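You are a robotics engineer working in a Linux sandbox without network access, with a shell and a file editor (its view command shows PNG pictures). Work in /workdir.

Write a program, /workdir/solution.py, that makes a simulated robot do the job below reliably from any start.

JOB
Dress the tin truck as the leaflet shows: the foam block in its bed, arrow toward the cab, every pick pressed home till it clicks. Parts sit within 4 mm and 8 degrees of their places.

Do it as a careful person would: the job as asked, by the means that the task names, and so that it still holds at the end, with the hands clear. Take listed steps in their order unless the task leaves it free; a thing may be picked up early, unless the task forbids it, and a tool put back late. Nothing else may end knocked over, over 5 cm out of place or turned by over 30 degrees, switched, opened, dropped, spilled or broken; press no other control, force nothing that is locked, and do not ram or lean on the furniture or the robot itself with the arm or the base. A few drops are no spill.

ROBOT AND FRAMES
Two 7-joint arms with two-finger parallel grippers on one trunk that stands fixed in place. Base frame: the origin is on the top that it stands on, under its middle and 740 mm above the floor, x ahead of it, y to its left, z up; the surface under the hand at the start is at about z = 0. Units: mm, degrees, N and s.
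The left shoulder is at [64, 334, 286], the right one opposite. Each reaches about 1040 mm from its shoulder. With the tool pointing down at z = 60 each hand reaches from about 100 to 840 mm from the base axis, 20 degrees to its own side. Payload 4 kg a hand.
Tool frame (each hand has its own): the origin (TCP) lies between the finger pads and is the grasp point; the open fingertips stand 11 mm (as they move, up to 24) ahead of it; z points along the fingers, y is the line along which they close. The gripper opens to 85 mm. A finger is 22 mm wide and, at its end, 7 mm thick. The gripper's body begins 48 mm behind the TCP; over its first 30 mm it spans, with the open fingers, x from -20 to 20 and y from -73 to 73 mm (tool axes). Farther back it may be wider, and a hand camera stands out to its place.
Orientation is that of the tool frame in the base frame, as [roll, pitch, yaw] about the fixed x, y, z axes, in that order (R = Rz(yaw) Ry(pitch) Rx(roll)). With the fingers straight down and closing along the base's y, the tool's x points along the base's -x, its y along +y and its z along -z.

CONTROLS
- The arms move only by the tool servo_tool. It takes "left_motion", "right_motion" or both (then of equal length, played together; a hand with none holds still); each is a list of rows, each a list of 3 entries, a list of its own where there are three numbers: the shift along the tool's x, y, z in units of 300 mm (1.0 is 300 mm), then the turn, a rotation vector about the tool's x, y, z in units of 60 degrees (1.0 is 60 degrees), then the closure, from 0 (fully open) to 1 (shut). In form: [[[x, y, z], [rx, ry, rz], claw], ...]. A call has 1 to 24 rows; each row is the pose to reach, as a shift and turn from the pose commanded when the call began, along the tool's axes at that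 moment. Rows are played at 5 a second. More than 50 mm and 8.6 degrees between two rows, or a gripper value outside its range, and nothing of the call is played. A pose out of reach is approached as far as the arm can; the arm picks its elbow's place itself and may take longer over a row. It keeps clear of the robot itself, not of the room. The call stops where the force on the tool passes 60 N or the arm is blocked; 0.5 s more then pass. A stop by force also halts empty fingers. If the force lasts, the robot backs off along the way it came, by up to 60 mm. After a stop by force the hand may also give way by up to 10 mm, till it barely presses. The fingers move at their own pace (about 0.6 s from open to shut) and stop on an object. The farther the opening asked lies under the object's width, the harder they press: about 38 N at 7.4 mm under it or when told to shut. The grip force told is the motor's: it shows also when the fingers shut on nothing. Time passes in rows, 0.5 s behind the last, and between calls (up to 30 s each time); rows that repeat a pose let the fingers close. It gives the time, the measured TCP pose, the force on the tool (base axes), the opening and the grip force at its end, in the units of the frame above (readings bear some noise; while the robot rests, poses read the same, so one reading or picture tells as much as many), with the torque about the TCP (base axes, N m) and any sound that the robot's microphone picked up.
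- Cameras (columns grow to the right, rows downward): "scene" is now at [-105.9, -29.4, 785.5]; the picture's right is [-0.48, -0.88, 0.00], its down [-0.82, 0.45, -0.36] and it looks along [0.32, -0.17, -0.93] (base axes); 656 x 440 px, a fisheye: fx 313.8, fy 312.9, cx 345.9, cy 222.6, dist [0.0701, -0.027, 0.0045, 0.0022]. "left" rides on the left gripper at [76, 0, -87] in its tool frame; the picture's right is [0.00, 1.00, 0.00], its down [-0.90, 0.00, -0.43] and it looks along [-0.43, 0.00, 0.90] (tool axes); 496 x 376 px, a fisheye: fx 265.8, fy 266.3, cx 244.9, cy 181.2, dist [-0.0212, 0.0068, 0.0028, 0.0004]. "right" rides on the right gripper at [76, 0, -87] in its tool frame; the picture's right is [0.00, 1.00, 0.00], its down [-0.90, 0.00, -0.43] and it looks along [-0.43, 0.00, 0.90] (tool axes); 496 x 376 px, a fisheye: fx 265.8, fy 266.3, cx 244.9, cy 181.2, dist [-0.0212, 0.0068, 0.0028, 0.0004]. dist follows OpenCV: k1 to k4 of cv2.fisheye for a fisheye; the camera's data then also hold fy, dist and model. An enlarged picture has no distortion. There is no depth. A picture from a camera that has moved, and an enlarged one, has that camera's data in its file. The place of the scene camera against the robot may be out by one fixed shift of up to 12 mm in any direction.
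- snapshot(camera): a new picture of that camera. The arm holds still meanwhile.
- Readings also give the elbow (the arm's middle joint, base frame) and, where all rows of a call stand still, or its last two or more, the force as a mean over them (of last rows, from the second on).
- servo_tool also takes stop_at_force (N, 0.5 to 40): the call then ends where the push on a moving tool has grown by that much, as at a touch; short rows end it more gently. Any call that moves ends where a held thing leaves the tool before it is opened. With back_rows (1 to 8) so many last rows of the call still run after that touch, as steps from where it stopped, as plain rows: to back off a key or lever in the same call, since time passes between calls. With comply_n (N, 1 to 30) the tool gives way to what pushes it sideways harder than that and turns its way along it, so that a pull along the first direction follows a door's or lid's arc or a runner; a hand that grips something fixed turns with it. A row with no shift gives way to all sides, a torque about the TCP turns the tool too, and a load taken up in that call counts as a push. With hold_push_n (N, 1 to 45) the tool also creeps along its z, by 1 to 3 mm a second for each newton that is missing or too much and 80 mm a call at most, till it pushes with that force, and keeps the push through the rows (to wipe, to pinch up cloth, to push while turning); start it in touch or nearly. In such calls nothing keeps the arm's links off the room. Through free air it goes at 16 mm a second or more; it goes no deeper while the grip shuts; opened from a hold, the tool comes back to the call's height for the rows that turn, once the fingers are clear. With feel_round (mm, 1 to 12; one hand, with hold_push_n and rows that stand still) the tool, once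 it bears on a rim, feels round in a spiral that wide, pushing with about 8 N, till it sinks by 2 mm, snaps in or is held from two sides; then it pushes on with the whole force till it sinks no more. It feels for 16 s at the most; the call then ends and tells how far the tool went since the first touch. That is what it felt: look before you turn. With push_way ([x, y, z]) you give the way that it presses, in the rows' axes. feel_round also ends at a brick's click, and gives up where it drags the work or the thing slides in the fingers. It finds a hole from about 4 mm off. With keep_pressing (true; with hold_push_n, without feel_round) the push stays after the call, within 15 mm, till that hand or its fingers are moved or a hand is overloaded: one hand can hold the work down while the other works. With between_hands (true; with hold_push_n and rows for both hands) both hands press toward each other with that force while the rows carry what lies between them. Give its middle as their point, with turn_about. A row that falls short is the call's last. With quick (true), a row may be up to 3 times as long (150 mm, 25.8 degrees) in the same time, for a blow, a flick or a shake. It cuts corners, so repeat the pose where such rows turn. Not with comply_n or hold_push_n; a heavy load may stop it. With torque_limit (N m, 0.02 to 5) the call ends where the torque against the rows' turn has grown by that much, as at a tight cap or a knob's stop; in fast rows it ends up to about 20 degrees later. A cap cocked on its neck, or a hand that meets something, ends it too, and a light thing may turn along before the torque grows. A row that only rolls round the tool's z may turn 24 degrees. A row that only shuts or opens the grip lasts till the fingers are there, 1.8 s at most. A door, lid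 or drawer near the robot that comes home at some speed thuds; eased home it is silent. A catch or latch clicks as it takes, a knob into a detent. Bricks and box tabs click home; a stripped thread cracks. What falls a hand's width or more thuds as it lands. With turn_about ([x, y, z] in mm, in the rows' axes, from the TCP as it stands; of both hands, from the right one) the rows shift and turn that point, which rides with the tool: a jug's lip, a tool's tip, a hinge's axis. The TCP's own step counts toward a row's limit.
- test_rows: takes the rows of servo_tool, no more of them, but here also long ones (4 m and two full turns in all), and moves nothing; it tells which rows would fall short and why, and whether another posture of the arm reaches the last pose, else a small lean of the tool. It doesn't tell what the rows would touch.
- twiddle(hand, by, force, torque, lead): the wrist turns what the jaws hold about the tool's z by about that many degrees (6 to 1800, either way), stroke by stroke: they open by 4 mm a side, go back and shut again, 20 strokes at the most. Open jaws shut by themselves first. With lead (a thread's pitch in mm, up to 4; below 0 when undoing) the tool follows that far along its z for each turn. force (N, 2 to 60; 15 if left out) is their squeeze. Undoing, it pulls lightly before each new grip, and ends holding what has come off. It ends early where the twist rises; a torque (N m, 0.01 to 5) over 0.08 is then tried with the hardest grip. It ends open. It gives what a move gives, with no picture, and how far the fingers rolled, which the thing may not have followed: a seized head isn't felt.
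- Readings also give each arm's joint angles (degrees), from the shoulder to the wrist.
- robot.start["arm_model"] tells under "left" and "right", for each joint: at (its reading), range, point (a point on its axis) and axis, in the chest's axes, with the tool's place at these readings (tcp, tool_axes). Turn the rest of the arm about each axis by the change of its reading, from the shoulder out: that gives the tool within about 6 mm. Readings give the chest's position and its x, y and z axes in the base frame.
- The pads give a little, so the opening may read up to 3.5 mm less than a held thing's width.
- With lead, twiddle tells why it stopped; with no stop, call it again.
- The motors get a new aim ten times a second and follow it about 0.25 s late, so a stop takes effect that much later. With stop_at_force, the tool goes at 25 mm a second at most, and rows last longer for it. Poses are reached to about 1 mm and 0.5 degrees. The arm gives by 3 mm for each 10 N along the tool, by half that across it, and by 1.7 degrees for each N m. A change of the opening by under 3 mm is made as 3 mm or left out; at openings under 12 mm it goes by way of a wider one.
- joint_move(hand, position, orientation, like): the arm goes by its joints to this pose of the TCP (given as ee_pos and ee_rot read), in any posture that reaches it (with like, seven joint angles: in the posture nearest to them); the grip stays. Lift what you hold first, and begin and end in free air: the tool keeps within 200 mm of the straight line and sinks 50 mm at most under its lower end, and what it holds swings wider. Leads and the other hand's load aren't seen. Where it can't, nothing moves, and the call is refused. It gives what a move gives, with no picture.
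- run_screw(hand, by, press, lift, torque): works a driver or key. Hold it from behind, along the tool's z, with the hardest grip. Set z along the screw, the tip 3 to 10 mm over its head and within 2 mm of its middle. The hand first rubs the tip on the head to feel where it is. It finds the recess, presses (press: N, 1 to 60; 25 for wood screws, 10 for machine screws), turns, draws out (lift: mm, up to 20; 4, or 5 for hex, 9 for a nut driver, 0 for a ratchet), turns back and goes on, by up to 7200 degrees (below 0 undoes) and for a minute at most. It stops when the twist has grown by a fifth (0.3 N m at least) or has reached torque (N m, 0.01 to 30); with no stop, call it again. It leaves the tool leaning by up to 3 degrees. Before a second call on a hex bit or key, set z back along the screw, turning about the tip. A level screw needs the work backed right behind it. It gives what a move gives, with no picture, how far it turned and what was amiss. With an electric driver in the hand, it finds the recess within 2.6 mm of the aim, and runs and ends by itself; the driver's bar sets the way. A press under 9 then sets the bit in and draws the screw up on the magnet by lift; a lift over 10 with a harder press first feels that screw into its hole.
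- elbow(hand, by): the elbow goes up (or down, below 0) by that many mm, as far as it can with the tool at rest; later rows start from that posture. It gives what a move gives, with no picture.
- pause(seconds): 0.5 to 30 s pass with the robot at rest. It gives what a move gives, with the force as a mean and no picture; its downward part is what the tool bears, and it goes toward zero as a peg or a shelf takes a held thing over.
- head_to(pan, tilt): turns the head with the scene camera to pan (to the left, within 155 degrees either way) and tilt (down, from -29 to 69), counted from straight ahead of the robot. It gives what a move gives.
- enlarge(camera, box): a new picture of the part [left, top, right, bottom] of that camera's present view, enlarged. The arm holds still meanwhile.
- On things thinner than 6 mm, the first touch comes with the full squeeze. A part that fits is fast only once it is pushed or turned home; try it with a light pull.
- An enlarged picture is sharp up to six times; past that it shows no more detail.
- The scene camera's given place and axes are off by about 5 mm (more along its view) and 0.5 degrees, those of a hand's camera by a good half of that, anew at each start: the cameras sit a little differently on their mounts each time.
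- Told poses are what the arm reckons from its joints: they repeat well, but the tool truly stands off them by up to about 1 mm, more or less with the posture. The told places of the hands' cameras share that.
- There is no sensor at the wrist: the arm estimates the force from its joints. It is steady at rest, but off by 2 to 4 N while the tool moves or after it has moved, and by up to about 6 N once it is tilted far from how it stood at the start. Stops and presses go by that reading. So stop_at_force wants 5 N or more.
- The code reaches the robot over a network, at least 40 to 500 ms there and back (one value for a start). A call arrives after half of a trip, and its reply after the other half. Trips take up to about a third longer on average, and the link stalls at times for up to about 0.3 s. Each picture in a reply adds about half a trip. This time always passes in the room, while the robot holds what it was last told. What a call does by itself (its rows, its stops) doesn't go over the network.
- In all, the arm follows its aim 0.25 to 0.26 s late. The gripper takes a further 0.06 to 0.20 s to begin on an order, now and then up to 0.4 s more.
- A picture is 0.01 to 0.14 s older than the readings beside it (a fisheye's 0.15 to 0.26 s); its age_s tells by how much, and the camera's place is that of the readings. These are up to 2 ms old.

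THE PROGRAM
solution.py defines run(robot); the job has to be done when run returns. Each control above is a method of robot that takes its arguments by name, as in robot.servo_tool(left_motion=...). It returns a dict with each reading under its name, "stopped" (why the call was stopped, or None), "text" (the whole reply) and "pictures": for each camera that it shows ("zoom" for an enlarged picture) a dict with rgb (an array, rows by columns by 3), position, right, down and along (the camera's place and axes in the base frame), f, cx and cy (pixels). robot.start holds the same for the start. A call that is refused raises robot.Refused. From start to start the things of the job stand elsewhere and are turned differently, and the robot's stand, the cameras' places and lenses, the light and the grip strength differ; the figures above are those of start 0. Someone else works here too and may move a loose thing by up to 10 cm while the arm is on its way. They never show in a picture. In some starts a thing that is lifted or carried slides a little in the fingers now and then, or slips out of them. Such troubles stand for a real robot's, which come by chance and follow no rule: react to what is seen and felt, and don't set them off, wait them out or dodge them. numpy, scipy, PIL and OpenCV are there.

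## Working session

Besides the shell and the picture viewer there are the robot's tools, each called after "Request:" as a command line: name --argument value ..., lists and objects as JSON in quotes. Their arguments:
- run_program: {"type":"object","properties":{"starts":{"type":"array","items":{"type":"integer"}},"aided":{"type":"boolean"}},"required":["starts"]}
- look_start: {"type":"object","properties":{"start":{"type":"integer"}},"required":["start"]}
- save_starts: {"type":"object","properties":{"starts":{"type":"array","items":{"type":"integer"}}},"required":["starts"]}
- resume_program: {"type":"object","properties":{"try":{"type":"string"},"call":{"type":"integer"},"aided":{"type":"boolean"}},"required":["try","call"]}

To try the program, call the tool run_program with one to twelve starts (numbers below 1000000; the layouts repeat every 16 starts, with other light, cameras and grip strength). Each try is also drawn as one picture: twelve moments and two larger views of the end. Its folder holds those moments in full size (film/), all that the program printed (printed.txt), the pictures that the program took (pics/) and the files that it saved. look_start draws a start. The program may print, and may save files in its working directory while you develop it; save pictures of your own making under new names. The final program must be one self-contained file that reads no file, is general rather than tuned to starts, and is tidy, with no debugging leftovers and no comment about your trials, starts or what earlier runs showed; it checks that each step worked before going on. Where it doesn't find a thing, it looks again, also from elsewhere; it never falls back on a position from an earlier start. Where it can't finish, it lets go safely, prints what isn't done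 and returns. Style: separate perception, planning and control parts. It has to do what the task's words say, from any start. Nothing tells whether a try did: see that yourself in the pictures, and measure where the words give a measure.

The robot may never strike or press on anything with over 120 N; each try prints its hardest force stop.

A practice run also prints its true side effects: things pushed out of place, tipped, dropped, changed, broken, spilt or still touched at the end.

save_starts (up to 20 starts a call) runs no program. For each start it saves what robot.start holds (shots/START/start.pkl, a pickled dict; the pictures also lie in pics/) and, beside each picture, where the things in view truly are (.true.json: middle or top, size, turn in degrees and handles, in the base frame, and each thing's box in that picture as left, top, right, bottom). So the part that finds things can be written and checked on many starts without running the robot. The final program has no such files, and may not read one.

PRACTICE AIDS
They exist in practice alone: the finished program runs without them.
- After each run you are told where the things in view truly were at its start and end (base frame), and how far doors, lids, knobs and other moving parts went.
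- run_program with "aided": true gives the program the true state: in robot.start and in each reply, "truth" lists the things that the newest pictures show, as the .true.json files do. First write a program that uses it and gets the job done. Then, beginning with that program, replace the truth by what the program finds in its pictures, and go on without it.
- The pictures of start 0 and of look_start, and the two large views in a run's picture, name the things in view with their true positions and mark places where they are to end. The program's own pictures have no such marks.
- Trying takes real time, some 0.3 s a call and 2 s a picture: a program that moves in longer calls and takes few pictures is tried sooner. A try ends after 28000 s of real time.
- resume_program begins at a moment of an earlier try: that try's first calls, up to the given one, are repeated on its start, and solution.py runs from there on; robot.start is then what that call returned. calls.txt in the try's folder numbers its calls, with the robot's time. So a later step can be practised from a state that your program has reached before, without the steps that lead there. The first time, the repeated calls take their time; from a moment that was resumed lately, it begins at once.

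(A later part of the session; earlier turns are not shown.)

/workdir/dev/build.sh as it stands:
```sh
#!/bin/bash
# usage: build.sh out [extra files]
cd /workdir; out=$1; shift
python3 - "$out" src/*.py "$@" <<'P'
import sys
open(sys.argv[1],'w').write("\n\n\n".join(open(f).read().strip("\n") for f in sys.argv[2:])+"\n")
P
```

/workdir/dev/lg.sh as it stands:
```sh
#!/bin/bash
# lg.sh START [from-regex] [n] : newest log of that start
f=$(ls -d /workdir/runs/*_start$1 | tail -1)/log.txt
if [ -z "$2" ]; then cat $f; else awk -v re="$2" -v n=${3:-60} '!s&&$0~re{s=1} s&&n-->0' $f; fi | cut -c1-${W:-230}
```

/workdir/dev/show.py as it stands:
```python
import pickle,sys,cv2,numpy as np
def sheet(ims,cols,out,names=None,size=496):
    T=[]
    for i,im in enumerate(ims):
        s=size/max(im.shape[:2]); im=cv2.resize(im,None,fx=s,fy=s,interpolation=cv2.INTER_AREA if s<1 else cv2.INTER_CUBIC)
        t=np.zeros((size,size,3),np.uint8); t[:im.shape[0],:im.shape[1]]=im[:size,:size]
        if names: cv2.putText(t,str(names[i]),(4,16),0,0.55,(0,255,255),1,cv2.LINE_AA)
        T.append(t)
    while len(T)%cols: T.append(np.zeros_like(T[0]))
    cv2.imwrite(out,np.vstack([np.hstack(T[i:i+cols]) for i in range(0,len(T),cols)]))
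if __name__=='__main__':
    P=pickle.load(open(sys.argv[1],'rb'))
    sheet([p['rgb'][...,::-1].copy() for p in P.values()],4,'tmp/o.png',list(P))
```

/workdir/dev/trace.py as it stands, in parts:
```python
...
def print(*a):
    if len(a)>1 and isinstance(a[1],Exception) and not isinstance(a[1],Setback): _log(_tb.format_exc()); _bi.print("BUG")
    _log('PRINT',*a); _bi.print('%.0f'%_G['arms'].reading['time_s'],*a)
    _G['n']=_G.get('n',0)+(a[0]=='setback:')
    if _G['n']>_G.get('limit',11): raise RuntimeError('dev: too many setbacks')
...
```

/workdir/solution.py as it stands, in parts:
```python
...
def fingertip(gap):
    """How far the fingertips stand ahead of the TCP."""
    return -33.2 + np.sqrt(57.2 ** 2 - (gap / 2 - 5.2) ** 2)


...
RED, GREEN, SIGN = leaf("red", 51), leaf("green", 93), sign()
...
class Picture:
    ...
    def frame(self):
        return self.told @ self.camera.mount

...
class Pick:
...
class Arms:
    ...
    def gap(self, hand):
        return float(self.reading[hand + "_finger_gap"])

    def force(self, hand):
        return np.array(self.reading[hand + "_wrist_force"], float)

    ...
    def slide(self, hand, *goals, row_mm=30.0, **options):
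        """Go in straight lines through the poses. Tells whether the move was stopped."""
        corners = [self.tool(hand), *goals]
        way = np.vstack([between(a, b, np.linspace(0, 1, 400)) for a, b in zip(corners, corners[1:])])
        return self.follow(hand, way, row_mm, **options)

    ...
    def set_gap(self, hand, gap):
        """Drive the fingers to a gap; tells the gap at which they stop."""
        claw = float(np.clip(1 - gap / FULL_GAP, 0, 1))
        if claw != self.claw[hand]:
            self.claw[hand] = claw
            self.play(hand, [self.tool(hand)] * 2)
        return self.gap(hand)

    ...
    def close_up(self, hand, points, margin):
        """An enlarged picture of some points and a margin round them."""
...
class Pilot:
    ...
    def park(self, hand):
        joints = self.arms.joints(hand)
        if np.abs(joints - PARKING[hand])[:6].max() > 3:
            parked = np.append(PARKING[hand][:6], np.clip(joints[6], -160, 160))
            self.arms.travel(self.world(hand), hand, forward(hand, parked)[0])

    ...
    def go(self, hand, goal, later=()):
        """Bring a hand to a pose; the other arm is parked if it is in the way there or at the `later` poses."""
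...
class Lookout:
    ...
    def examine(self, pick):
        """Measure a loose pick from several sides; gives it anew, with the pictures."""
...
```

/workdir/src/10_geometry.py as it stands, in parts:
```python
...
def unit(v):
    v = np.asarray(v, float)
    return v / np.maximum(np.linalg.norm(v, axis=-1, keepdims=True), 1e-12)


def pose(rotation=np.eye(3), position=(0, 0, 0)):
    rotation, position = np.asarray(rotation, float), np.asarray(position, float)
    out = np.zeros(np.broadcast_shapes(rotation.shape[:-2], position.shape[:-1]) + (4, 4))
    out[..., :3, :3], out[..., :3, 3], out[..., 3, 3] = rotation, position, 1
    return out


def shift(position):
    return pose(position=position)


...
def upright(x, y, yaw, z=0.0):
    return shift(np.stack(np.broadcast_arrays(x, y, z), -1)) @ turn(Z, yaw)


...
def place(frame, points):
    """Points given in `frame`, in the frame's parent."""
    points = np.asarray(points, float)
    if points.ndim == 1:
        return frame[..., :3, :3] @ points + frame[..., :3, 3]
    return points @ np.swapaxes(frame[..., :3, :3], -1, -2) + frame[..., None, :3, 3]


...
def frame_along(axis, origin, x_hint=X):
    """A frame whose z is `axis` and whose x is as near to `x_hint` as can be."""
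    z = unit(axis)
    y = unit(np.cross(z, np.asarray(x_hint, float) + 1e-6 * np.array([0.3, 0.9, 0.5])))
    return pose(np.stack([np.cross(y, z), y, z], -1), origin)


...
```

```bash
cd /workdir; W=190 dev/lg.sh 73 . 2000 | awk '$1>1230' | grep -v "swing\|slide\|picture" | head -90; cat dev/tr.py | head -80
```

```text
1235.6 #616 p120  = examine (<red leaf [584.  29.   6.] ax[-36  93  -3] s0.69 sp0.8 err[-0.9  1.6 -0. ] dt-0(t92) dyaw-0>,()) 
1235.6 #616 p120  = best_taking <left <stem z26 lean-90 bite5.6 op22> c0.3 dep[0. 0. 0.]> 
1235.6 #616 p120  take <red leaf [584.  29.   6.] ax[-36  93  -3] s0.69 sp0.8 err[-0.9  1.6 -0. ] dt-0(t92) dyaw-0> <left <stem z26 lean-90 bite5.6 op22> c0.3 dep[0. 0. 0.]> ()
1239.6 #617 p120     . l [630.6 100.2 115.7] F [1.  1.4 3.2] gap 22.4 0.0  
1246.6 #620 p120   aim_again left <red leaf [584.  29.   6.] ax[-36  93  -3] s0.69 sp0.8 err[-0.9  1.6 -0. ] dt-0(t92) dyaw-0> <stem z26 lean-90 bite5.6 op22> ()
1246.6 #621 p121   = aim_again [[590.6  11.9  24.8] z[   1   -3 -100] x[-36  93  -3]] 
1248.9 #622 p121     . l [590.3  12.8  48.7] F [1.7 0.7 1.3] gap 22.4 0.1  
1251.1 #623 p121     . l [591.   12.2  25.6] F [ 1.7 -0.8  2.5] gap 22.4 0.1  
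1252.6 #624 p121     . l [591.2  12.1  25.8] F [ 1.8 -0.9  2.7] gap 4.8 25.1  
1256.5 #625 p121     . l [590.8  11.5  95.5] F [-1.2  1.1  1.9] gap 4.8 26.1  
1256.5 #625 p121  hand_over <face z94 lean15 bite9.0 op24>
1258.0 #626 p121     . r [ 334.1 -462.9  266.1] F [-0.7 -3.1 -2. ] gap 23.9 0.1  
1269.9 #631 p121   measure
1269.9 #633 p123    inhand <red leaf [361. -18. 318.] ax[-80  52  30] s0.67 sp1.1 err[-0.5  1.1 -0.1] dt1(t72) dyaw-1> [0.6 0.6 0.1] [-0.6  0.6 -0.2]
1269.9 #633 p123    inhand <red leaf [361. -18. 318.] ax[-80  52  30] s0.67 sp1.1 err[-0.4  0.9 -0.2] dt1(t72) dyaw-1> [ 0.4  0.6 -0.1] [-0.7  0.6 -0.3]
1269.9 #633 p123    inhand <red leaf [360. -18. 318.] ax[-80  52  30] s0.67 sp1.1 err[-0.6  1.4 -0. ] dt1(t72) dyaw-1> [0.7 0.7 0.3] [-0.7  0.7 -0. ]
1269.9 #633 p123    inhand <red leaf [361. -18. 318.] ax[-80  52  30] s0.67 sp1.1 err[-0.3  0.6 -0.3] dt1(t72) dyaw-1> [ 0.2  0.6 -0.4] [-0.6  0.6 -0.1]
1269.9 #633 p123    inhand <red leaf [360. -17. 318.] ax[-80  52  30] s0.66 sp1.1 err[-0.8  1.6  0.1] dt1(t72) dyaw4> [0.8 0.7 0.7] [-0.6  0.5  1.8]
1282.0 #638 p123     . r [291.2  24.6 353.7] F [-2.3  0.2 -0.2] gap 23.9 0.1  
1284.1 #639 p123     . r [309.3  14.4 340.2] F [-3.  -0.9 -1. ] gap 23.9 0.0  
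1285.6 #640 p123     . r [308.9  13.6 339.9] F [-3.9 -1.5 -1.3] gap 8.0 28.8  
1287.0 #641 p123     . l [385.  -12.2 315.6] F [0.9 0.8 4.1] gap 18.1 0.1  
1288.9 #642 p123  show 8
1297.7 #646 p124   follow_foam True [ 1.5 -1.2 -0. ] 0.1 [ 345.4 -254.    46.6]
1297.7 #646 p124   truth [('bare tin ', [345.0, -122.0, 124.0], 90.0, 0), ('floral fo', [346.0, -252.0, 102.0], 90.0, 0)]
1297.7 #646 p124  = show True 
1297.7 #646 p124  measure
1297.7 #648 p126   inhand <red leaf [ 282. -250.  305.] ax[ -6   1 100] s0.53 sp1.1 err[-0.5  0.9  2. ] dt-1(t4) dyaw-1> [-0.1 -0.1  0.7] [-3.6  0.4 -0. ]
1297.7 #648 p126   inhand <red leaf [ 282. -250.  305.] ax[ -5   1 100] s0.53 sp1.2 err[-0.4  1.   1.8] dt-1(t4) dyaw-0> [ 0.  -0.1  0.5] [-3.6  0.5  0.1]
1297.7 #648 p126   inhand <red leaf [ 281. -250.  305.] ax[ -6   1 100] s0.53 sp1.1 err[-0.5  0.7  2.3] dt-1(t4) dyaw-1> [-0.2 -0.   1. ] [-3.6  0.4 -0.1]
1297.7 #648 p126   inhand <red leaf [ 282. -250.  304.] ax[ -5   1 100] s0.53 sp1.2 err[-0.4  1.2  1.2] dt-1(t4) dyaw-0> [ 0.4 -0.2 -0.1] [-3.5  0.5  0.2]
1297.7 #648 p126   inhand <red leaf [ 281. -250.  305.] ax[ -6   1 100] s0.53 sp1.1 err[-0.5  0.7  2.5] dt-1(t4) dyaw-1> [-0.3  0.1  1.2] [-3.6  0.4 -0. ]
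1297.7 #648 p126   inhand <red leaf [ 282. -250.  305.] ax[ -5   1 100] s0.53 sp1.1 err[-0.5  1.3  2. ] dt-1(t4) dyaw-1> [ 0.5 -0.1  0.8] [-3.5  0.6 -0.4]
1297.7 #648 p126   inhand <red leaf [ 282. -250.  305.] ax[ -5   1 100] s0.53 sp1.1 err[-0.4  1.4  1.6] dt-1(t4) dyaw-1> [ 0.7 -0.2  0.4] [-3.5  0.7 -0.2]
1297.7 #648 p126   inhand <red leaf [ 282. -250.  305.] ax[ -5   1 100] s0.53 sp1.1 err[-0.5  1.2  2.3] dt-1(t4) dyaw-1> [ 0.4 -0.1  1. ] [-3.5  0.6 -0.6]
1297.7 #648 p126   inhand <red leaf [ 282. -249.  304.] ax[ -5   1 100] s0.53 sp1.2 err[-0.4  1.5  1.4] dt-1(t4) dyaw-1> [ 0.8 -0.2  0.1] [-3.5  0.7 -0. ]
1297.7 #648 p126   inhand <red leaf [ 281. -250.  306.] ax[ -5   1 100] s0.52 sp1.1 err[-0.6  1.   2.7] dt-1(t4) dyaw-1> [0.2 0.  1.4] [-3.6  0.6 -0.7]
1297.7 #648 p126  insert 8
1303.1 #650 p126     . r [ 303.1 -323.1  280.9] F [ 0.8 -1.2  2.2] gap 7.6 28.8  
1304.2 #651 p126     . r [ 304.3 -322.5  274.3] F [-0.6 -1.2  1.2] gap 7.6 28.7  
1308.9 #652 p126     . r [ 303.9 -322.8  259.5] F [ 0.4 -0.9  2.4] gap 7.6 29.2  
1311.0 #653 p126     . r [ 302.8 -322.9  248.2] F [-0.3 -1.4  2.1] gap 7.6 27.7  
1311.0 #653 p126  = insert <ins yaw-90 short0 c0.2> 
1311.0 #653 p126  push_home right [[ 303.4 -322.9  240.8] z[ -6  26 -96] x[ -2 -96 -26]]
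1313.0 #654 p126     . r [ 303.5 -323.2  241.4] F [-2.  -0.1 11.1] gap 7.6 28.5  snap
1313.9 #655 p126  = push_home True 
1315.0 #656 p126    . r [ 302.4 -323.6  241.4] F [ 0.7 -0.6  4.7] gap 7.6 28.0  
1316.4 #657 p126    . r [ 301.6 -322.9  240.3] F [1.  0.3 1.6] gap 14.4 0.1  
1318.1 #658 p126 plant 9
1318.1 #658 p126  examine <green leaf [ 256. -165.   10.] ax[-59 -80  -8] s0.62 sp28.7 err[ 3.6 -1.5  4. ] dt4(t91) dyaw-1>
1328.6 #664 p127   park left
1342.6 #671 p128  = examine (<green leaf [ 253. -163.    6.] ax[-58 -82  -2] s0.68 sp1.4 err[ 1.   0.4 -0.2] dt0(t91) dyaw-0>,()) 
1342.6 #671 p128  make_room <green leaf [ 253. -163.    6.] ax[-58 -82  -2] s0.68 sp1.4 err[ 1.   0.4 -0.2] dt0(t91) dyaw-0> 9 None
1342.6 #671 p128  = make_room False cpu24
1342.6 #671 p128 !! plant no way to bring the green leaf to its hole
1342.6 #671 p128 PRINT setback: no way to bring the green leaf to its hole
1342.6 #671 p128 plant 9
1342.6 #671 p128  examine <green leaf [ 100. -140.   56.] ax[ 70 -42  58] s0.00 sp9.0 err[-23.7 -25.5  49.6] dt-36(t91) dyaw82>
1387.5 #680 p130   = find (<green leaf [ 124. -117.    4.] ax[ 93 -36  -2] s0.81 sp2.3 err[-0.4 -1.9 -1.7] dt0(t91) dyaw-0>) 
1387.5 #680 p130  = examine (<green leaf [ 124. -116.    6.] ax[ 93 -36  -2] s0.81 sp0.9 err[ 0.3 -1.  -0.3] dt0(t91) dyaw-0>,()) 
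1387.5 #680 p130  = best_taking <left <stem z26 lean-90 bite5.6 op22> c0.4 dep[0. 0. 0.]> 
1387.5 #680 p130  take <green leaf [ 124. -116.    6.] ax[ 93 -36  -2] s0.81 sp0.9 err[ 0.3 -1.  -0.3] dt0(t91) dyaw-0> <left <stem z26 lean-90 bite5.6 op22> c0.4 dep[0. 0. 0.]> ()
1392.5 #681 p130     . l [469.4 272.9 419.4] F [ 1.3 -0.9  1.2] gap 22.0 0.2  
1392.5 #681 p130   park right
1408.5 #686 p130   aim_again left <green leaf [ 124. -116.    6.] ax[ 93 -36  -2] s0.81 sp0.9 err[ 0.3 -1.  -0.3] dt0(t91) dyaw-0> <stem z26 lean-90 bite5.6 op22> ()
1408.5 #687 p131   = aim_again [[  87.9 -101.5   24.8] z[  -2    1 -100] x[ 93 -36  -2]] 
1410.8 #688 p131     . l [  87.9 -101.5   49.9] F [-0.7 -0.5  2.6] gap 22.0 0.1  
1413.0 #689 p131     . l [  88.1 -101.8   24.9] F [1.3 1.2 2.1] gap 22.0 0.1  
1414.5 #690 p131     . l [  88.1 -101.7   24.8] F [1.5 1.  2.3] gap 4.8 25.1  
1418.4 #691 p131     . l [  87.8 -101.5   95.6] F [1.3 0.2 2.4] gap 4.8 25.9  
1418.4 #691 p131  hand_over <face z136 lean15 bite9.0 op24>
1420.1 #692 p131     . r [ 341.9 -732.3  385.2] F [-0.3 -0.8  0.1] gap 24.4 0.1  
1429.1 #695 p131   measure
1429.1 #697 p133    inhand <green leaf [326. -71. 326.] ax[   4 -100    9] s0.65 sp1.3 err[-0.8 -0.   0.4] dt0(t85) dyaw-2> [ 0.6  0.3 -0.9] [ 0.2  0.9 12.3]
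1429.1 #697 p133    inhand <green leaf [326. -71. 326.] ax[   4 -100    9] s0.64 sp1.4 err[-0.7  0.5  0.1] dt0(t85) dyaw-1> [ 0.3  0.3 -1.4] [ 0.2  0.8 15.1]
1429.1 #697 p133    inhand <green leaf [326. -72. 326.] ax[   4 -100    9] s0.64 sp1.3 err[-0.8 -0.8  0.5] dt0(t85) dyaw-2> [ 0.6  0.3 -0.1] [ 0.2  0.8 11.7]
1429.1 #697 p133    inhand <green leaf [327. -70. 326.] ax[   4 -100    9] s0.64 sp1.3 err[-0.4  1.  -0.2] dt0(t85) dyaw-2> [-0.   0.4 -2. ] [ 0.2  0.8 12.6]
1429.1 #697 p133    inhand <green leaf [327. -73. 326.] ax[   4 -100    9] s0.61 sp1.3 err[-0.4 -2.3  0.2] dt0(t85) dyaw-2> [0.2 0.3 1.4] [ 0.2  0.8 11.5]
1438.0 #701 p133     . r [ 337.2 -179.4  344.4] F [ 0.2 -3.   1.6] gap 24.4 0.0  
1440.1 #702 p133     . r [ 332.2 -155.9  336.8] F [ 0.1 -3.   2.4] gap 24.4 0.1  
1441.5 #703 p133     . r [ 330.9 -155.2  337.6] F [-1.9 -2.9  3.9] gap 8.0 28.7  
1442.8 #704 p133     . l [312.9 -33.  336.7] F [1.6 2.3 0.4] gap 18.1 0.1  
1444.7 #705 p133  show 9
1461.7 #713 p134   follow_foam True [ 2.5 -0.8 -0. ] -0.1 [ 346.3 -254.8   46.6]
1461.7 #713 p134   truth [('bare tin ', [345.0, -123.0, 124.0], 90.0, 0), ('floral fo', [346.0, -254.0, 102.0], 90.0, 0)]
1461.7 #713 p134  = show True 
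1461.7 #713 p134  measure
1461.7 #715 p136   inhand <green leaf [ 507. -248.  272.] ax[ -7  -3 100] s0.59 sp1.5 err[-0.2 -0.4  2.2] dt-1(t5) dyaw-1> [-0.8  0.2  2.9] [ 3.9  1.9 -0.1]
1461.7 #715 p136   inhand <green leaf [ 507. -248.  272.] ax[ -7  -3 100] s0.59 sp1.5 err[-0.1 -0.4  1.8] dt-1(t5) dyaw-1> [-0.8  0.3  2.4] [ 3.9  1.8 -0.1]
1461.7 #715 p136   inhand <green leaf [ 507. -248.  273.] ax[ -7  -3 100] s0.59 sp1.5 err[-0.2 -0.3  2.7] dt-1(t5) dyaw-1> [-0.8  0.1  3.4] [ 4.   2.  -0.2]
import sys,pickle,glob,json,os,numpy as np,cv2,subprocess
sys.path[:0]=['/workdir/tmp','/workdir/dev']
if not os.environ.get('NOBUILD'): subprocess.run(['/workdir/dev/build.sh','/workdir/tmp/lib.py'])
from lib import *
import lib
from show import sheet
np.set_printoptions(precision=1,suppress=True,linewidth=200)
class Run:
    def __init__(s,n,run=None):
        s.dir=sorted(glob.glob(f'/workdir/runs/{run or "*"}_start{n}'))[-1]; D=pickle.load(open(s.dir+'/t.pkl','rb')); s.meta,s.states,s.moves=D['pics'],D['states'],D.get('moves')
        s.files=sorted(f for f in glob.glob(s.dir+'/pics/*.png') if not os.path.basename(f).startswith('000'))[-len(s.meta):] if not os.path.exists(s.dir+'/x') else None
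        s.files=sorted((f for f in glob.glob(s.dir+'/pics/*.png') if not os.path.basename(f).startswith('000')),key=lambda f:int(os.path.basename(f).split('_')[0]))
    def pic(s,i,final=True):
        m=s.meta[i]; p=Picture.__new__(Picture); p.rgb=cv2.imread(s.files[i])[...,::-1].copy()
        last=[q for q in s.meta if q['hand']==m['hand']][-1] if final else m
        p.camera=Camera(m['hand'],last['mount'],last['grey']); p.robot_balls=m['balls'].astype(float); p.told,p.focal,p.middle,p.lens=m['told'],m['focal'],m['middle'],m['lens']; p.size=np.array(p.rgb.shape[1::-1]); p.truth=m['truth']; p.tools=m['tools']; return p
    def state(s,call=None,pic=None,at=None):
        c=[S for S in s.states if (call is None or S['call']<=call) and (pic is None or S['pic']<=pic) and (at is None or S['at']==at)]; return c[-1]
def scene_of(S):
    s=Scene(); s.table,s.frames,s.loaded=S['table'],dict(S['frames']),S['loaded']; s.loose=[Pick(SEARCH_ORDER[k],*r) for k,*r in S['loose']]; s.home={i:LEAFLET[i][0] for i in S['home']}; return s
COL=dict(grey=(90,90,90),tin=(230,230,230),cream=(150,230,255),wood=(40,70,120),orange=(0,140,255),yellow=(0,255,255),red=(0,0,255),pink=(200,150,255),purple=(180,0,180),stem=(0,130,0),foam=(200,255,0))
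def paint(p): return (sum(p.map(c)[...,None]*np.array(v) for c,v in COL.items())*(1-p.map('black'))[...,None]).astype('u1')
def bgr(p): return p.rgb[...,::-1].copy()
def dots(im,p,pts,col=(0,255,255),r=1.3):
    for u in p.project(np.reshape(pts,(-1,3))):
        if np.abs(u).max()<3000: cv2.circle(im,tuple((u*16).round().astype(int).tolist()),int(r*16),col,-1,cv2.LINE_AA,4)
    return im
def outline(im,p,kind,frame,W=None,col=(255,255,0)):
    pts=kind.outline.contour(frame,p.eye)[0]; v=in_view(kind,frame,p,W or World()); dots(im,p,pts[v],col); dots(im,p,pts[~v],(255,0,255),1); return im
def line(im,p,a,b,col=(0,0,255)):
    u=p.project(np.linspace(a,b,12))
    if np.abs(u).max()<5000: cv2.polylines(im,[(u*16).round().astype(np.int32)],False,col,1,cv2.LINE_AA,4)
def boxes(im,p,F,B,col=(0,0,255)):
    for b in B:
        c=grid(b[:2],b[2:4],b[4:])
        for i in range(8):
            for k in (1,2,4):
                if not i&k: line(im,p,place(F,c[i]),place(F,c[i|k]),col)
    return im
def truth(p,name): return [t for t in p.truth if name in t['name']]
def held_of(S,p):
    h,k,g=S['held']; g=Grip(**g); return h,SEARCH_ORDER[k],g,p.tools[h]@inverse(g.tool)
def remeasure(R,i):
    """refit the in-hand measurement whose two pictures end at index i"""
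    S=[S for S in R.states if S['at']=='measure' and S['pic']==i-1][-1]; P=[R.pic(i-1),R.pic(i)]; h,kind,g,F=held_of(S,P[0]); sc=scene_of(S)
    handle=P[0].tools[h]@shift((fingertip(g.width)-g.bite)*Z)
    return P,kind,F,handle,sc
def remeasure(R,i):
    """the in-hand measurement whose two pictures end at index i"""
    S=[S for S in R.states if S['at']=='measure' and S['pic']==i-1][-1]; P=[R.pic(i-1),R.pic(i)]; h,kind,g,F=held_of(S,P[0]); sc=scene_of(S); T=P[0].tools[h]
    handle=frame_along(F[:3,2],place(T,g.middle),np.cross(T[:3,1],F[:3,2]))
    return P,kind,F,handle,sc,g
def terr(p,pic):
    tt=[t for t in pic.truth if p.kind.name in t['name']]
    L={CREAM:77,PINK:82}.get(p.kind,p.kind.top+p.kind.foot); mid=place(p.frame,(L/2-p.kind.foot)*Z)
    t=min(tt,key=lambda t:np.linalg.norm(t['centre']-mid)); return mid-t['centre'],t
```

View /workdir/runs/028_start73/film.png

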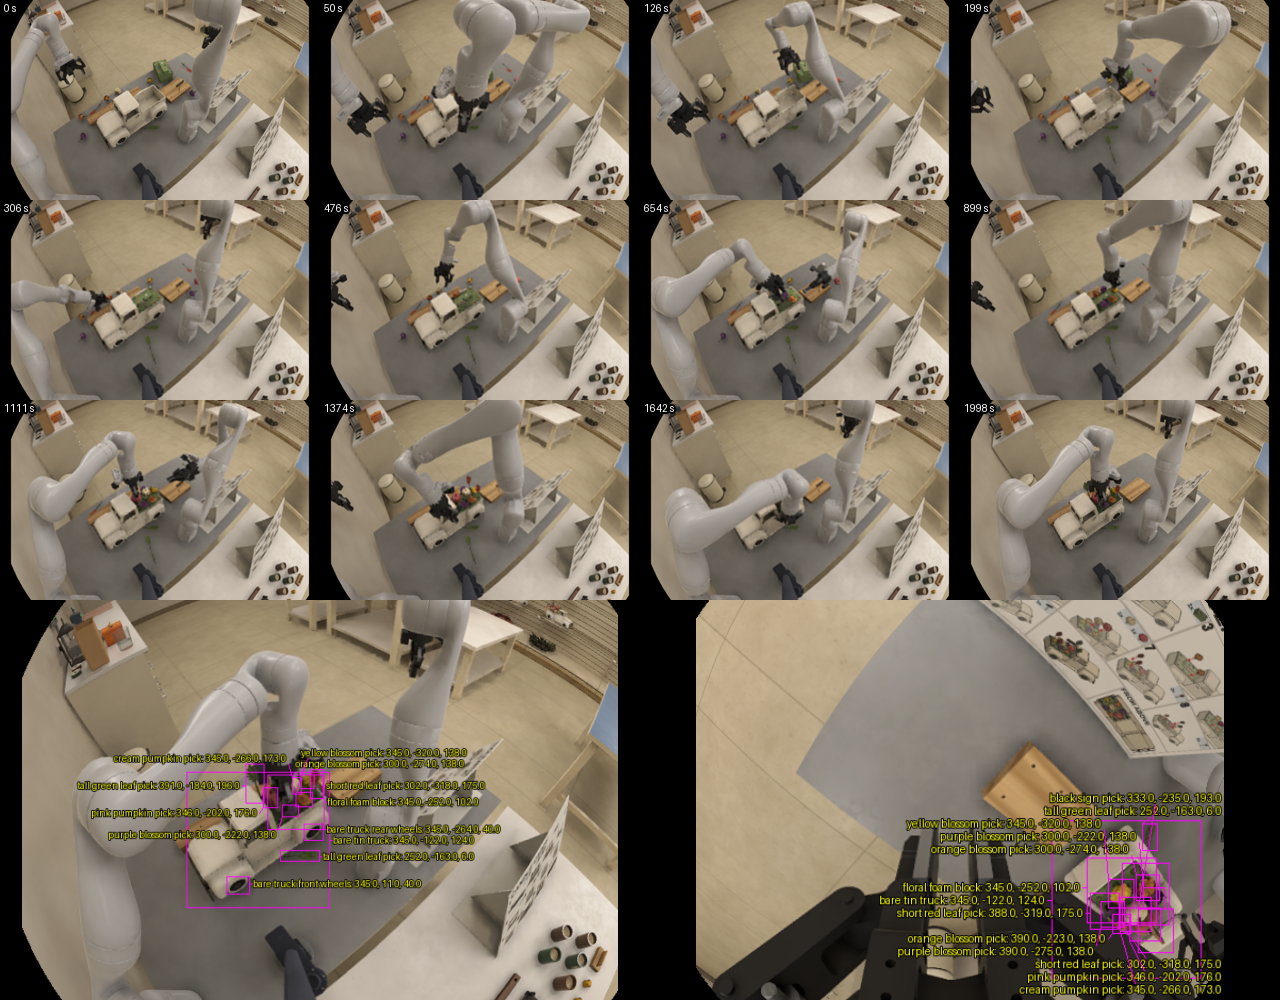

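```bash
cd /workdir; wc -c dev/*; cat dev/trace.py | cut -c1-220; cat src/20_robot.py
```

```text
 7828 dev/base.py
  223 dev/build.sh
 1231 dev/d1.py
 1234 dev/data.py
  543 dev/e1.py
  846 dev/e2.py
 1295 dev/e3.py
 2169 dev/e4.py
 1679 dev/e5.py
 2334 dev/e6.py
  584 dev/e7.py
  576 dev/ed.py
 1174 dev/fake.py
36029 dev/known.py
  239 dev/lg.sh
  881 dev/mkx.py
  814 dev/mos.py
  728 dev/show.py
  233 dev/sv.py
 4067 dev/tr.py
 8850 dev/trace.py
  771 dev/x1.py
 1429 dev/x2.py
 1792 dev/x3.py
 1322 dev/x4.py
 1124 dev/x5.py
 7061 dev/x6.py
 7066 dev/x7.py
94122 total
# ---- development tracer (not part of the final program)
import pickle as _pk, time as _tm, os as _os, resource as _rs, traceback as _tb, builtins as _bi
_L=open('log.txt','w',buffering=1); _G=dict(depth=0,pics=[],calls=0,truth=[],arms=None,job=None)
np.set_printoptions(precision=1,suppress=True,linewidth=200)
def _log(*a):
    A=_G['arms']; _bi.print('%6.1f #%d p%d'%(A.reading['time_s'] if A else 0,_G['calls'],len(_G['pics'])-1),' '*_G['depth']+' '.join(map(str,a)),file=_L)
def print(*a):
    if len(a)>1 and isinstance(a[1],Exception) and not isinstance(a[1],Setback): _log(_tb.format_exc()); _bi.print("BUG")
    _log('PRINT',*a); _bi.print('%.0f'%_G['arms'].reading['time_s'],*a)
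    _G['n']=_G.get('n',0)+(a[0]=='setback:')
    if _G['n']>_G.get('limit',11): raise RuntimeError('dev: too many setbacks')
def _err(p):
    tt=[t for t in _G['truth'] if p.kind.name in t['name'] and 'size' in t]
    if not tt: return ''
    L={CREAM:77,PINK:82}.get(p.kind,p.kind.top+p.kind.foot); mid=place(p.frame,(L/2-p.kind.foot)*Z)
    t=min(tt,key=lambda t:np.linalg.norm(t['centre']-mid))
    return ' err%s dt%.0f(t%d)'%(mid-t['centre'],angle_between(p.frame[:3,2],Z)-t['tilt'],t['tilt'])+(' dyaw%.0f'%((yaw_of(p.frame)-t['yaw']+90)%180-90) if p.kind.flat else '')
def _fmt(v):
    if isinstance(v,Pick): return '<%s %s ax%s s%.2f sp%.1f%s>'%(v.kind.name,v.middle.round(),(v.frame[:3,2]*100).round().astype(int),v.score,v.spread,_err(v))
    if isinstance(v,Grip): return '<%s z%.0f lean%.0f bite%.1f op%d>'%(v.part,place(v.tool,(fingertip(v.width)-v.bite)*Z)[2],angle_between(-v.tool[:3,2],Z)*(1 if v.tool[2,0]<0 else -1),v.bite,v.opening)
    if isinstance(v,Taking): return '<%s %s c%.1f dep%s>'%(v.hand,_fmt(v.grip),v.cost,None if v.departure is None else v.departure[0].round())
    if isinstance(v,Insertion): return '<ins yaw%.0f short%d c%.1f>'%(yaw_of(v.frame),v.short,v.cost)
    if isinstance(v,Kind): return v.name
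    if isinstance(v,np.ndarray) and v.shape==(4,4): return '[%s z%s x%s]'%(v[:3,3],(v[:3,2]*100).round().astype(int),(v[:3,0]*100).round().astype(int))
    if isinstance(v,(list,tuple)): return '('+','.join(filter(None,map(_fmt,v[:13])))+')'
    if isinstance(v,(str,int,bool,np.bool_)) or v is None: return str(v)
    if isinstance(v,float): return '%.2f'%v
    if isinstance(v,np.ndarray) and v.size<5: return str(v)
    return ''
def _wrap(owner,name,enter=True):
    f=getattr(owner,name) if owner else globals()[name]
    def g(*a,**k):
        if enter: _log(name,*filter(None,map(_fmt,a)))
        _G['depth']+=1; t=_tm.process_time()
        try: r=f(*a,**k)
        except Exception as e: _G['depth']-=1; _log('!!',name,e); raise
        _G['depth']-=1
        if r is not None: _log('=',name,_fmt(r),'cpu%.0f'%(_tm.process_time()-t) if _tm.process_time()-t>3 else '')
        return r
    setattr(owner,name,g) if owner else globals().__setitem__(name,g)
_call=Arms.call; _MV=[]
def _c(self,control,**k):
    _G['arms']=self; h='left' if 'left_motion' in k or k.get('hand')=='left' else 'right'; j0,t0,T0=self.joints(h),self.reading['time_s'],self.tool(h)
    try: r=_call(self,control,**k)
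    except Setback as e: _log('  refused',h[0],j0.round(),np.round(k.get('like',0)),self.joints(OTHER[h]).round(),str(e)[22:200]); raise
    _G['calls']+=1
    if control=='servo_tool' and not r['stopped']:
        rows=k[h+'_motion']; d,a=apart(self.tool(h),T0@nudge(np.append(np.multiply(rows[-1][0],300),np.multiply(rows[-1][1],60))))
        if d>14 or a>3: _log('  short',h[0],'%.0f %.0f'%(d,a),self.joints(h).round(),self.joints(OTHER[h]).round(),' '.join(l for l in r['text'].split('\n') if not l.startswith(('left_','right_','time','chest','head')))[
    if control in('servo_tool','elbow','joint_move'): _MV.append((control,h,j0,T0,k.get(h+'_motion'),self.joints(h),r['time_s']-t0,r['stopped'],_G['calls'],self.joints(OTHER[h])))
    for t in r.get('truth',[]):
        if 'size' in t: _G['truth']=[u for u in _G['truth'] if not(u['name']==t['name'] and (u['call']<_G['calls'] and (np.linalg.norm(np.subtract(u['centre'],t['centre']))<60 or _G['calls']-u['call']>0)))]+[dict(t,call=
    h='left' if 'left_motion' in k or k.get('hand')=='left' else 'right'
    if control=='joint_move' and (r['stopped'] or r.get('heard') or np.abs(self.joints(h)-k['like']).max()>6): _log(control,h,self.joints(h).round(),np.round(k['like']),r['stopped'],r.get('heard'))
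    if control=='servo_tool' and (r['stopped'] or r.get('heard') or 'stop_at_force' in k or len(k[h+'_motion'])==2 and not np.any(np.abs(k[h+'_motion'][0][0])>1e-6)):
        _log('  .',h[0],np.array(r[h+'_ee_pos']),'F',np.array(r[h+'_wrist_force']),'gap',r[h+'_finger_gap'],r[h+'_grasp_force'],(r['stopped'] or '').replace('the force on the tool changed by as much as was asked','FORCE'
    return r
Arms.call=_c
_pic=Arms.picture
def _p(self,hand,box=None):
    p=_pic(self,hand,box); p.index=len(_G['pics'])
    _G['pics'].append(dict(hand=hand,told=p.told,focal=p.focal,middle=p.middle,lens=p.lens,balls=p.robot_balls.astype('f4'),mount=p.camera.mount,grey=p.camera.grey,call=_G['calls'],truth=list(_G['truth']),tools={h:self.t
    return p
Arms.picture=_p
def _pack(p): return (SEARCH_ORDER.index(p.kind),p.frame,p.score,p.spread)
def _state(job):
    s=job.scene; P=job.planter.handler
    return dict(table=s.table,frames=dict(s.frames),loose=[_pack(p) for p in s.loose],home=list(s.home),loaded=s.loaded,call=_G['calls'],pic=len(_G['pics']),claw=dict(job.arms.claw),rolled=job.shifter.rolled,shoved=job.s
        cams={h:(c.mount,c.grey) for h,c in job.arms.cameras.items()},carrier=job.carrier,joints={h:job.arms.joints(h) for h in HANDS},held=None if P.hand is None else (P.hand,SEARCH_ORDER.index(P.kind),vars(P.grip)))
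_ST=[]
def _save(): _pk.dump(dict(pics=_G['pics'],states=_ST,moves=_MV),open('t.pkl','wb'))
def _mark(owner,name):
    f=getattr(owner,name)
    def g(*a,**k):
        _ST.append(dict(_state(_G['job']),at=name)); _save(); return f(*a,**k)
    setattr(owner,name,g)
def _truthline(*names):
    _log('truth',[(t['name'][:9],t['centre'],t['yaw'],t['tilt']) for t in _G['truth'] if any(n in t['name'] for n in names)])
_ff=Lookout.follow_foam
def _f(self,hand):
    a=self.scene.frames['foam']; r=_ff(self,hand); b=self.scene.frames['foam']; _log('follow_foam',r,b[:3,3]-a[:3,3],'%.1f'%(yaw_of(b)-yaw_of(a)),b[:3,3]); _truthline('foam','tin truck'); return r
Lookout.follow_foam=_f
for _o,_ns in ((Job,'look_round load_foam plant'),(Lookout,'survey calibrate look_at_bed look_at_foam look_at_rack search examine look_aslant'),(Loader,'take lower measure_grip'),(Shifter,'roll shove'),(Handler,'take aim
    for _n in _ns.split(): _wrap(_o,_n)
for _o,_n in ((Planter,'best_taking'),(Scene,'find'),(None,'calibrate'),(None,'fit_truck'),(Loader,'foam_in_view')): _wrap(_o,_n,False)
for _o,_n in ((Job,'plant'),(Job,'load_foam'),(Handler,'measure'),(Handler,'aim_again'),(Lookout,'examine'),(Planter,'insert'),(Planter,'fetch'),(Planter,'regrip'),(Job,'clear_away')): _mark(_o,_n)
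_fp=fit_pick
def fit_pick(kind,guess,pictures,screens,drift,handle=None,*a,**k):
    r=_fp(kind,guess,pictures,screens,drift,handle,*a,**k)
    if handle is not None: st=inverse(handle)@r.frame@inverse(_G['job'].planter.handler.held().frame)@handle; _log('inhand',_fmt(r),st[:3,3],Rotation.from_matrix(st[:3,:3]).as_rotvec(degrees=True))
    return r
def _restore(job,S):
    s=job.scene; s.table,s.frames,s.loaded=S['table'],S['frames'],S['loaded']; s.loose=[Pick(SEARCH_ORDER[k],*r) for k,*r in S['loose']]; s.home={i:LEAFLET[i][0] for i in S['home']}
    job.carrier=S['carrier']; job.arms.claw=dict(S['claw'])
    for h,(m,g) in S['cams'].items(): job.arms.cameras[h].mount,job.arms.cameras[h].grey=m,g
    job.shifter.rolled=S.get('rolled',0.); job.shifter.shoved=S.get('shoved',False)
    if S['held']: h,g=S['held'][0],Grip(**S['held'][2]); job.planter.handler.hold(h,Pick(SEARCH_ORDER[S['held'][1]],job.arms.tool(h)@inverse(g.tool)),g)
def _script(job): job.do()
def run(robot):
    if not all(h in robot.start['pictures'] for h in HANDS): robot.start=dict(robot.start,pictures={h:robot.snapshot(camera=h)['pictures'][h] for h in HANDS})
    job=_G['job']=Job(robot); _G['arms']=job.arms
    try: _script(job)
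    except Exception: _log(_tb.format_exc()); _bi.print(_tb.format_exc()[-(40 if 'dev: too' in _tb.format_exc() else 500):])
    _ST.append(dict(_state(job),at='end')); _save()
    _bi.print('home',len(job.scene.home),'t %.0f cpu %.0f mem %d pics %d'%(job.arms.reading['time_s'],_tm.process_time(),_rs.getrusage(0).ru_maxrss/1e3,len(_G['pics'])))
# =============================================================================
# Model of the robot
# =============================================================================

HANDS = ("right", "left")
OTHER = {"left": "right", "right": "left"}
SHOULDER = {"left": np.array([60.0, 330.0, 286.0]), "right": np.array([60.0, -330.0, 286.0])}
JOINT_SIGN = {"left": np.array([-1, 1, 1, 1, 1, 1, 1.0]), "right": np.array([1, 1, -1, 1, -1, 1, -1.0])}
JOINT_LOW = np.array([-150, -126, -175, 14, -170, 12, -170.0])   # the arm is never stretched, the wrist never flipped
JOINT_HIGH = np.array([150, 126, 175, 145, 170, 117, 170.0])
UPPER_ARM, FOREARM, HAND_LENGTH = 420.8, 314.3, 309.5
FLANGE = turn(Z, 180.0)
FULL_GAP, FINGER_HALF_WIDTH = 85.0, 10.5
CAMERA_MOUNT = pose(np.array([[0, -0.9027, -0.4303], [1, 0, 0], [0, -0.4303, 0.9027]]), (76, 0, -87))
FINGER_ROW = 225                                                 # the fingers hide the picture below this row
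FREE_VIEW_TILT = 14.0                                            # to the middle of the part above it
HAND_BULK = np.array([(0, 0, -20, 45), (0, 0, -85, 70), (70, 0, -125, 50), (0, 0, -170, 45.0)])
DETOUR_SPREAD = np.array([20, 20, 10, 25, 20, 20, 15.0])
PARKING = {"left": np.array([8, 10, 0, 75, 0, 90, 0.0]), "right": np.array([-55, 25, 0, 60, 0, 95, 0.0])}
WALL_Y = 430.0                                                   # a wall runs close behind the left shoulder
ELBOW_BULK = 75.0
HEAD_MAST = np.vstack([chain((0, 0, 30), (10, 0, 130), 58, 3), chain((-15, 0, 170), (-160, 0, 760), 42, 12),
                       [(-125, 0, 800, 85)]])


def forward(hand, joints):
    """Tool pose, elbow and wrist for joint angles."""
    q = np.moveaxis(np.asarray(joints, float) * JOINT_SIGN[hand], -1, 0)
    elbow = shift(SHOULDER[hand]) @ turn(Z, q[0]) @ turn(Y, q[1]) @ turn(Z, q[2]) @ shift(Z * UPPER_ARM)
    wrist = elbow @ turn(Y, q[3]) @ shift(Z * FOREARM)
    tool = wrist @ turn(Z, q[4]) @ turn(Y, q[5]) @ turn(Z, q[6]) @ shift(Z * HAND_LENGTH) @ FLANGE
    return tool, elbow[..., :3, 3], wrist[..., :3, 3]


def posture(hand, tools):
    """Joint angles, elbow up, that reach the tool poses. Out of reach, the arm comes out stretched."""
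    reach = tools[..., :3, 3] - HAND_LENGTH * tools[..., :3, 2] - SHOULDER[hand]
    length = np.linalg.norm(reach, axis=-1)
    bend = np.arccos(np.clip((length ** 2 - UPPER_ARM ** 2 - FOREARM ** 2) / (2 * UPPER_ARM * FOREARM), -1, 1))
    lean = np.arccos(reach[..., 2] / length) - np.arctan2(FOREARM * np.sin(bend), UPPER_ARM + FOREARM * np.cos(bend))
    heading = np.arctan2(reach[..., 1], reach[..., 0])
    wrist = inverse(turn(Z, np.degrees(heading)) @ turn(Y, np.degrees(lean + bend))) @ tools @ FLANGE
    angles = [heading, lean, np.zeros_like(lean), bend, np.arctan2(wrist[..., 1, 2], wrist[..., 0, 2]),
              np.arccos(np.clip(wrist[..., 2, 2], -1, 1)), np.arctan2(wrist[..., 2, 1], -wrist[..., 2, 0])]
    return np.degrees(np.stack(angles, -1)) * JOINT_SIGN[hand]


def joint_room(joints):
    return np.minimum(joints - JOINT_LOW, JOINT_HIGH - joints).min(-1)


def fingertip(gap):
    """How far the fingertips stand ahead of the TCP."""
    return -33.2 + np.sqrt(57.2 ** 2 - (gap / 2 - 5.2) ** 2)


@functools.lru_cache(maxsize=None)
def hand_balls(gap):
    """The gripper with its camera as balls in the tool frame."""
    half, tip = gap / 2, fingertip(gap)
    crank = (0, 55 + 7 * min(1, gap / 45), -63 - 25 * gap / FULL_GAP)
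    finger = np.vstack([
        grid([-FINGER_HALF_WIDTH, FINGER_HALF_WIDTH], [half + 0.5, half + 6.5], [tip - 0.5], [0.5]),
        grid([-7.5, 0, 7.5], [half + 3.5], tip - np.array([3.5, 11, 20, 31]), [3.6]),
        grid([-2.5, 2.5], [half + 6.7], tip - np.array([12, 22, 33]), [6.6]),
        grid([-7, 7], [half + 8], [tip - 45], [8]),
        *(chain((x, half + 24, tip - 50), np.add(crank, (x, 0, 0)), 8.5, 4) for x in (-6, 6)),
        *(chain((x, half + 7, tip - 58), (x, 14, -76), 8, 3) for x in (-12, 12))])
    body = np.vstack([grid([0], [-10, 10], [-62], [16]), grid([0], [-25, 0, 25], [-84], [19]),
                      grid([-20, 20], [-17, 17], [-116], [16]), chain((0, 0, -135), (0, 0, -200), 40, 3),
                      grid([-45], [-9, 9], [-96, -112], [15]), [(80, 0, -101, 20), (52, 0, -118, 10)],
                      grid([62], [-28, 0, 28], [-156], [22])])
    return np.vstack([finger, finger * (1, -1, 1, 1), body])


def arm_balls(hand, joints):
    """Tool pose, and the links from shoulder to gripper as balls."""
    tool, elbow, wrist = forward(hand, joints)
    shoulder = np.broadcast_to(SHOULDER[hand], elbow.shape)
    links = np.concatenate([chain(shoulder, elbow, 54, 7)[..., 1:, :], chain(elbow, wrist, 50, 6)[..., 1:, :],
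                            chain(wrist, wrist + 80 * tool[..., :3, 2], 45, 3)[..., 1:, :]], -2)
    return tool, links


def column_balls(hand):
    return chain(SHOULDER[hand] * (1, 1, 0) + 20 * Z, SHOULDER[hand], 56, 7)


@functools.lru_cache(maxsize=None)
def parked_upper_arm(hand):
    return chain(SHOULDER[hand], forward(hand, PARKING[hand])[1], 60, 8)
```

```bash
cd /workdir; cat > dev/x8.py <<'EOF'
def _script(job):
    sc,A,P=job.scene,job.arms,job.pilot
    sc.table=np.array([-87,635,-902,400.]); sc.frames['truck']=upright(345,-143,90)
    F=frame_along(np.array([0.93,-0.36,0.]),np.array([124,-116,6.]),np.array([0.36,0.93,0.]))@shift(-65*Z)
    pick=Pick(GREEN,F); sc.loose.append(pick)
    pick,pics=job.lookout.examine(pick); h='left'
    P.park('right')
    for z,lift in ((124,0),(110,0),(140,0),(122,1)):
        c=place(pick.frame,z*Z); ax=pick.frame[:3,2]*(1,1,0)
        T=pose(np.column_stack([unit(ax),np.cross(-Z,unit(ax)),-Z]),(c[0],c[1],0.6+fingertip(28)))
        A.set_gap(h,54)
        P.go(h,shift(60*Z)@T); A.slide(h,T,row_mm=4,stop_at_force=8); A.close_up(h,c,60)
        g=A.set_gap(h,24); print(z,'gap',g,A.force(h)); A.close_up(h,c,60)
        if lift:
            A.slide(h,shift(120*Z)@T,row_mm=8); print('lifted',A.gap(h)); A.close_up(h,c+120*Z,120)
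            print([t for t in _G['truth'] if 'green' in t['name']])
            A.slide(h,shift(1*Z)@T,row_mm=8,stop_at_force=6)
        A.set_gap(h,54); A.slide(h,shift(60*Z)@T)
EOF
grep -n "def frame_along" -A8 src/10_geometry.py; grep -n "def over_table" -A8 src/42_large.py; grep -n "def find_table" -A22 src/42_large.py; dev/build.sh solution.py dev/trace.py dev/x8.py
```

```text
58:def frame_along(axis, origin, x_hint=X):
59-    """A frame whose z is `axis` and whose x is as near to `x_hint` as can be."""
60-    z = unit(axis)
61-    y = unit(np.cross(z, np.asarray(x_hint, float) + 1e-6 * np.array([0.3, 0.9, 0.5])))
62-    return pose(np.stack([np.cross(y, z), y, z], -1), origin)
63-
64-
65-def yaw_of(frame):
66-    return np.degrees(np.arctan2(frame[..., 1, 0], frame[..., 0, 0]))
98:def over_table(table, x, y, margin=0.0):
99-    return (x > table[0] + margin) & (x < table[1] - margin) & (y > table[2] + margin) & (y < table[3] - margin)
100-
101-
102-def find_truck(pictures, table):
103-    """The truck's frame: on the table under its middle, x toward the cab."""
104-    plan = plan_view(pictures, "white", 90) * (over_table(table, MAP_X[:, None], MAP_Y, 50) & (MAP_X[:, None] > 60))
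105-    match, frame = best_rectangle(plan, 425, 175)
106-    if match < 0.25:
90:def find_table(pictures):
91-    """The table's edges (near x, far x, right y, left y)."""
92-    plan = plan_view(pictures, "grey", 0) - 0.3
93-    ahead, across = plan[:, (MAP_Y > -850) & (MAP_Y < 300)].mean(1), plan[(MAP_X > 150) & (MAP_X < 500)].mean(0)
94-    ahead, across = np.cumsum(ahead), np.cumsum(across)
95-    return np.array([-90, MAP_X[ahead.argmax()], MAP_Y[across.argmin()], MAP_Y[across.argmax()]]) + MAP_CELL / 2
96-
97-
98-def over_table(table, x, y, margin=0.0):
99-    return (x > table[0] + margin) & (x < table[1] - margin) & (y > table[2] + margin) & (y < table[3] - margin)
100-
101-
102-def find_truck(pictures, table):
103-    """The truck's frame: on the table under its middle, x toward the cab."""
104-    plan = plan_view(pictures, "white", 90) * (over_table(table, MAP_X[:, None], MAP_Y, 50) & (MAP_X[:, None] > 60))
105-    match, frame = best_rectangle(plan, 425, 175)
106-    if match < 0.25:
107-        return None
108-    close = [picture for picture in pictures if picture.lens is None]
109-    tries = [settle(rim_score(close, 5.0), frame @ upright(x, y, flip), 9, 4, 2)
110-             for flip in (0, 180) for x in (-16, 0, 16) for y in (-14, 0, 14)]
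111-    return settle(rim_score(close, 3.5), max(tries, key=lambda item: item[1])[0], 3, 1.5, 3)[0]
112-
```

```bash
cd /workdir; sed -i "s/    pick,pics=job.lookout.examine(pick); h='left'/    h='left'/" dev/x8.py; dev/build.sh solution.py dev/trace.py dev/x8.py
```

```text
(no output)
```

Request:
run_program --starts '[73]' --aided true

```text
start 73: the program ran to its end; ended at 38 s after 20 calls; force stops 0; side effects: none; picture: runs/029_start73/film.png
truly, at the start (base frame, mm): bare tin truck middle [345.0, -143.0, 124.0], turned 90.0 degrees; floral foam block middle [536.0, -540.0, 56.0], turned 160.0 degrees; orange blossom pick middle [585.0, -76.0, 23.0], turned 169.0 degrees; orange blossom pick middle [578.0, 129.0, 23.0], turned -118.0 degrees; purple blossom pick middle [244.0, -589.0, 23.0], turned -96.0 degrees; purple blossom pick middle [435.0, 203.0, 23.0], turned 116.0 degrees; yellow blossom pick middle [530.0, -398.0, 23.0], turned 107.0 degrees; short red leaf pick middle [476.0, -746.0, 6.0], turned -97.0 degrees; short red leaf pick middle [585.0, 27.0, 6.0], turned -159.0 degrees; tall green leaf pick middle [252.0, -163.0, 6.0], turned -35.0 degrees; tall green leaf pick middle [366.0, -373.0, 89.0], turned 16.0 degrees; pink pumpkin pick middle [295.0, -690.0, 27.0], turned 137.0 degrees; cream pumpkin pick middle [597.0, -167.0, 26.0], turned -51.0 degrees; black sign pick middle [313.0, -504.0, 69.0], turned 92.0 degrees; truck leaflet middle [74.0, -643.0, 133.0], turned 92.0 degrees; long pick rack middle [510.0, -100.0, 17.0], turned 90.0 degrees
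truly, at the end (base frame, mm): bare tin truck middle [345.0, -143.0, 124.0], turned 90.0 degrees; floral foam block middle [536.0, -540.0, 56.0], turned 160.0 degrees; orange blossom pick middle [585.0, -76.0, 23.0], turned 169.0 degrees; orange blossom pick middle [578.0, 129.0, 23.0], turned -118.0 degrees; purple blossom pick middle [244.0, -589.0, 23.0], turned -96.0 degrees; purple blossom pick middle [435.0, 203.0, 23.0], turned 116.0 degrees; yellow blossom pick middle [530.0, -398.0, 23.0], turned 107.0 degrees; short red leaf pick middle [476.0, -746.0, 6.0], turned -97.0 degrees; short red leaf pick middle [585.0, 27.0, 6.0], turned -159.0 degrees; tall green leaf pick middle [252.0, -163.0, 6.0], turned -35.0 degrees; tall green leaf pick middle [366.0, -373.0, 89.0], turned 16.0 degrees; pink pumpkin pick middle [295.0, -690.0, 27.0], turned 137.0 degrees; cream pumpkin pick middle [597.0, -167.0, 26.0], turned -51.0 degrees; black sign pick middle [313.0, -504.0, 69.0], turned 92.0 degrees; bare truck front wheels middle [345.0, -10.0, 40.0], turned to 0.0 degrees (shut 0.0, open 360.0); bare truck rear wheels middle [345.0, -285.0, 40.0], turned to 0.0 degrees (shut 0.0, open 360.0)
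truly, parts that move: bare truck front wheels turns from 0 (shut) to 360 (open) degrees: 0 at the start, 0 to 0 on the way, 0 at the end; bare truck rear wheels turns from 0 (shut) to 360 (open) degrees: 0 at the start, 0 to 0 on the way, 0 at the end
25 124 gap 24.4 [1.1 0.3 1.1]
35 110 gap 24.4 [0.8 1.4 0. ]
s.travel(self.world(hand), hand, goal)
    ~~~~~~~~~~~~~~~~^^^^^^^^^^^^^^^^^^^^^^^^^^^^^^
  File "solution.py", line 1944, in travel
    *corners, last = plan_route(world, hand, self.joints(hand), posture(hand, goal), self.balls(hand))
                     ~~~~~~~~~~^^^^^^^^^^^^^^^^^^^^^^^^^^^^^^^^^^^^^^^^^^^^^^^^^^^^^^^^^^^^^^^^^^^^^^^
  File "solution.py", line 1352, in plan_route
    raise NoWay(f"no room for the {hand} arm at its goal")
<run_path>.NoWay: no room for the left arm at its goal

home 0 t 38 cpu 1 mem 119 pics 4
```

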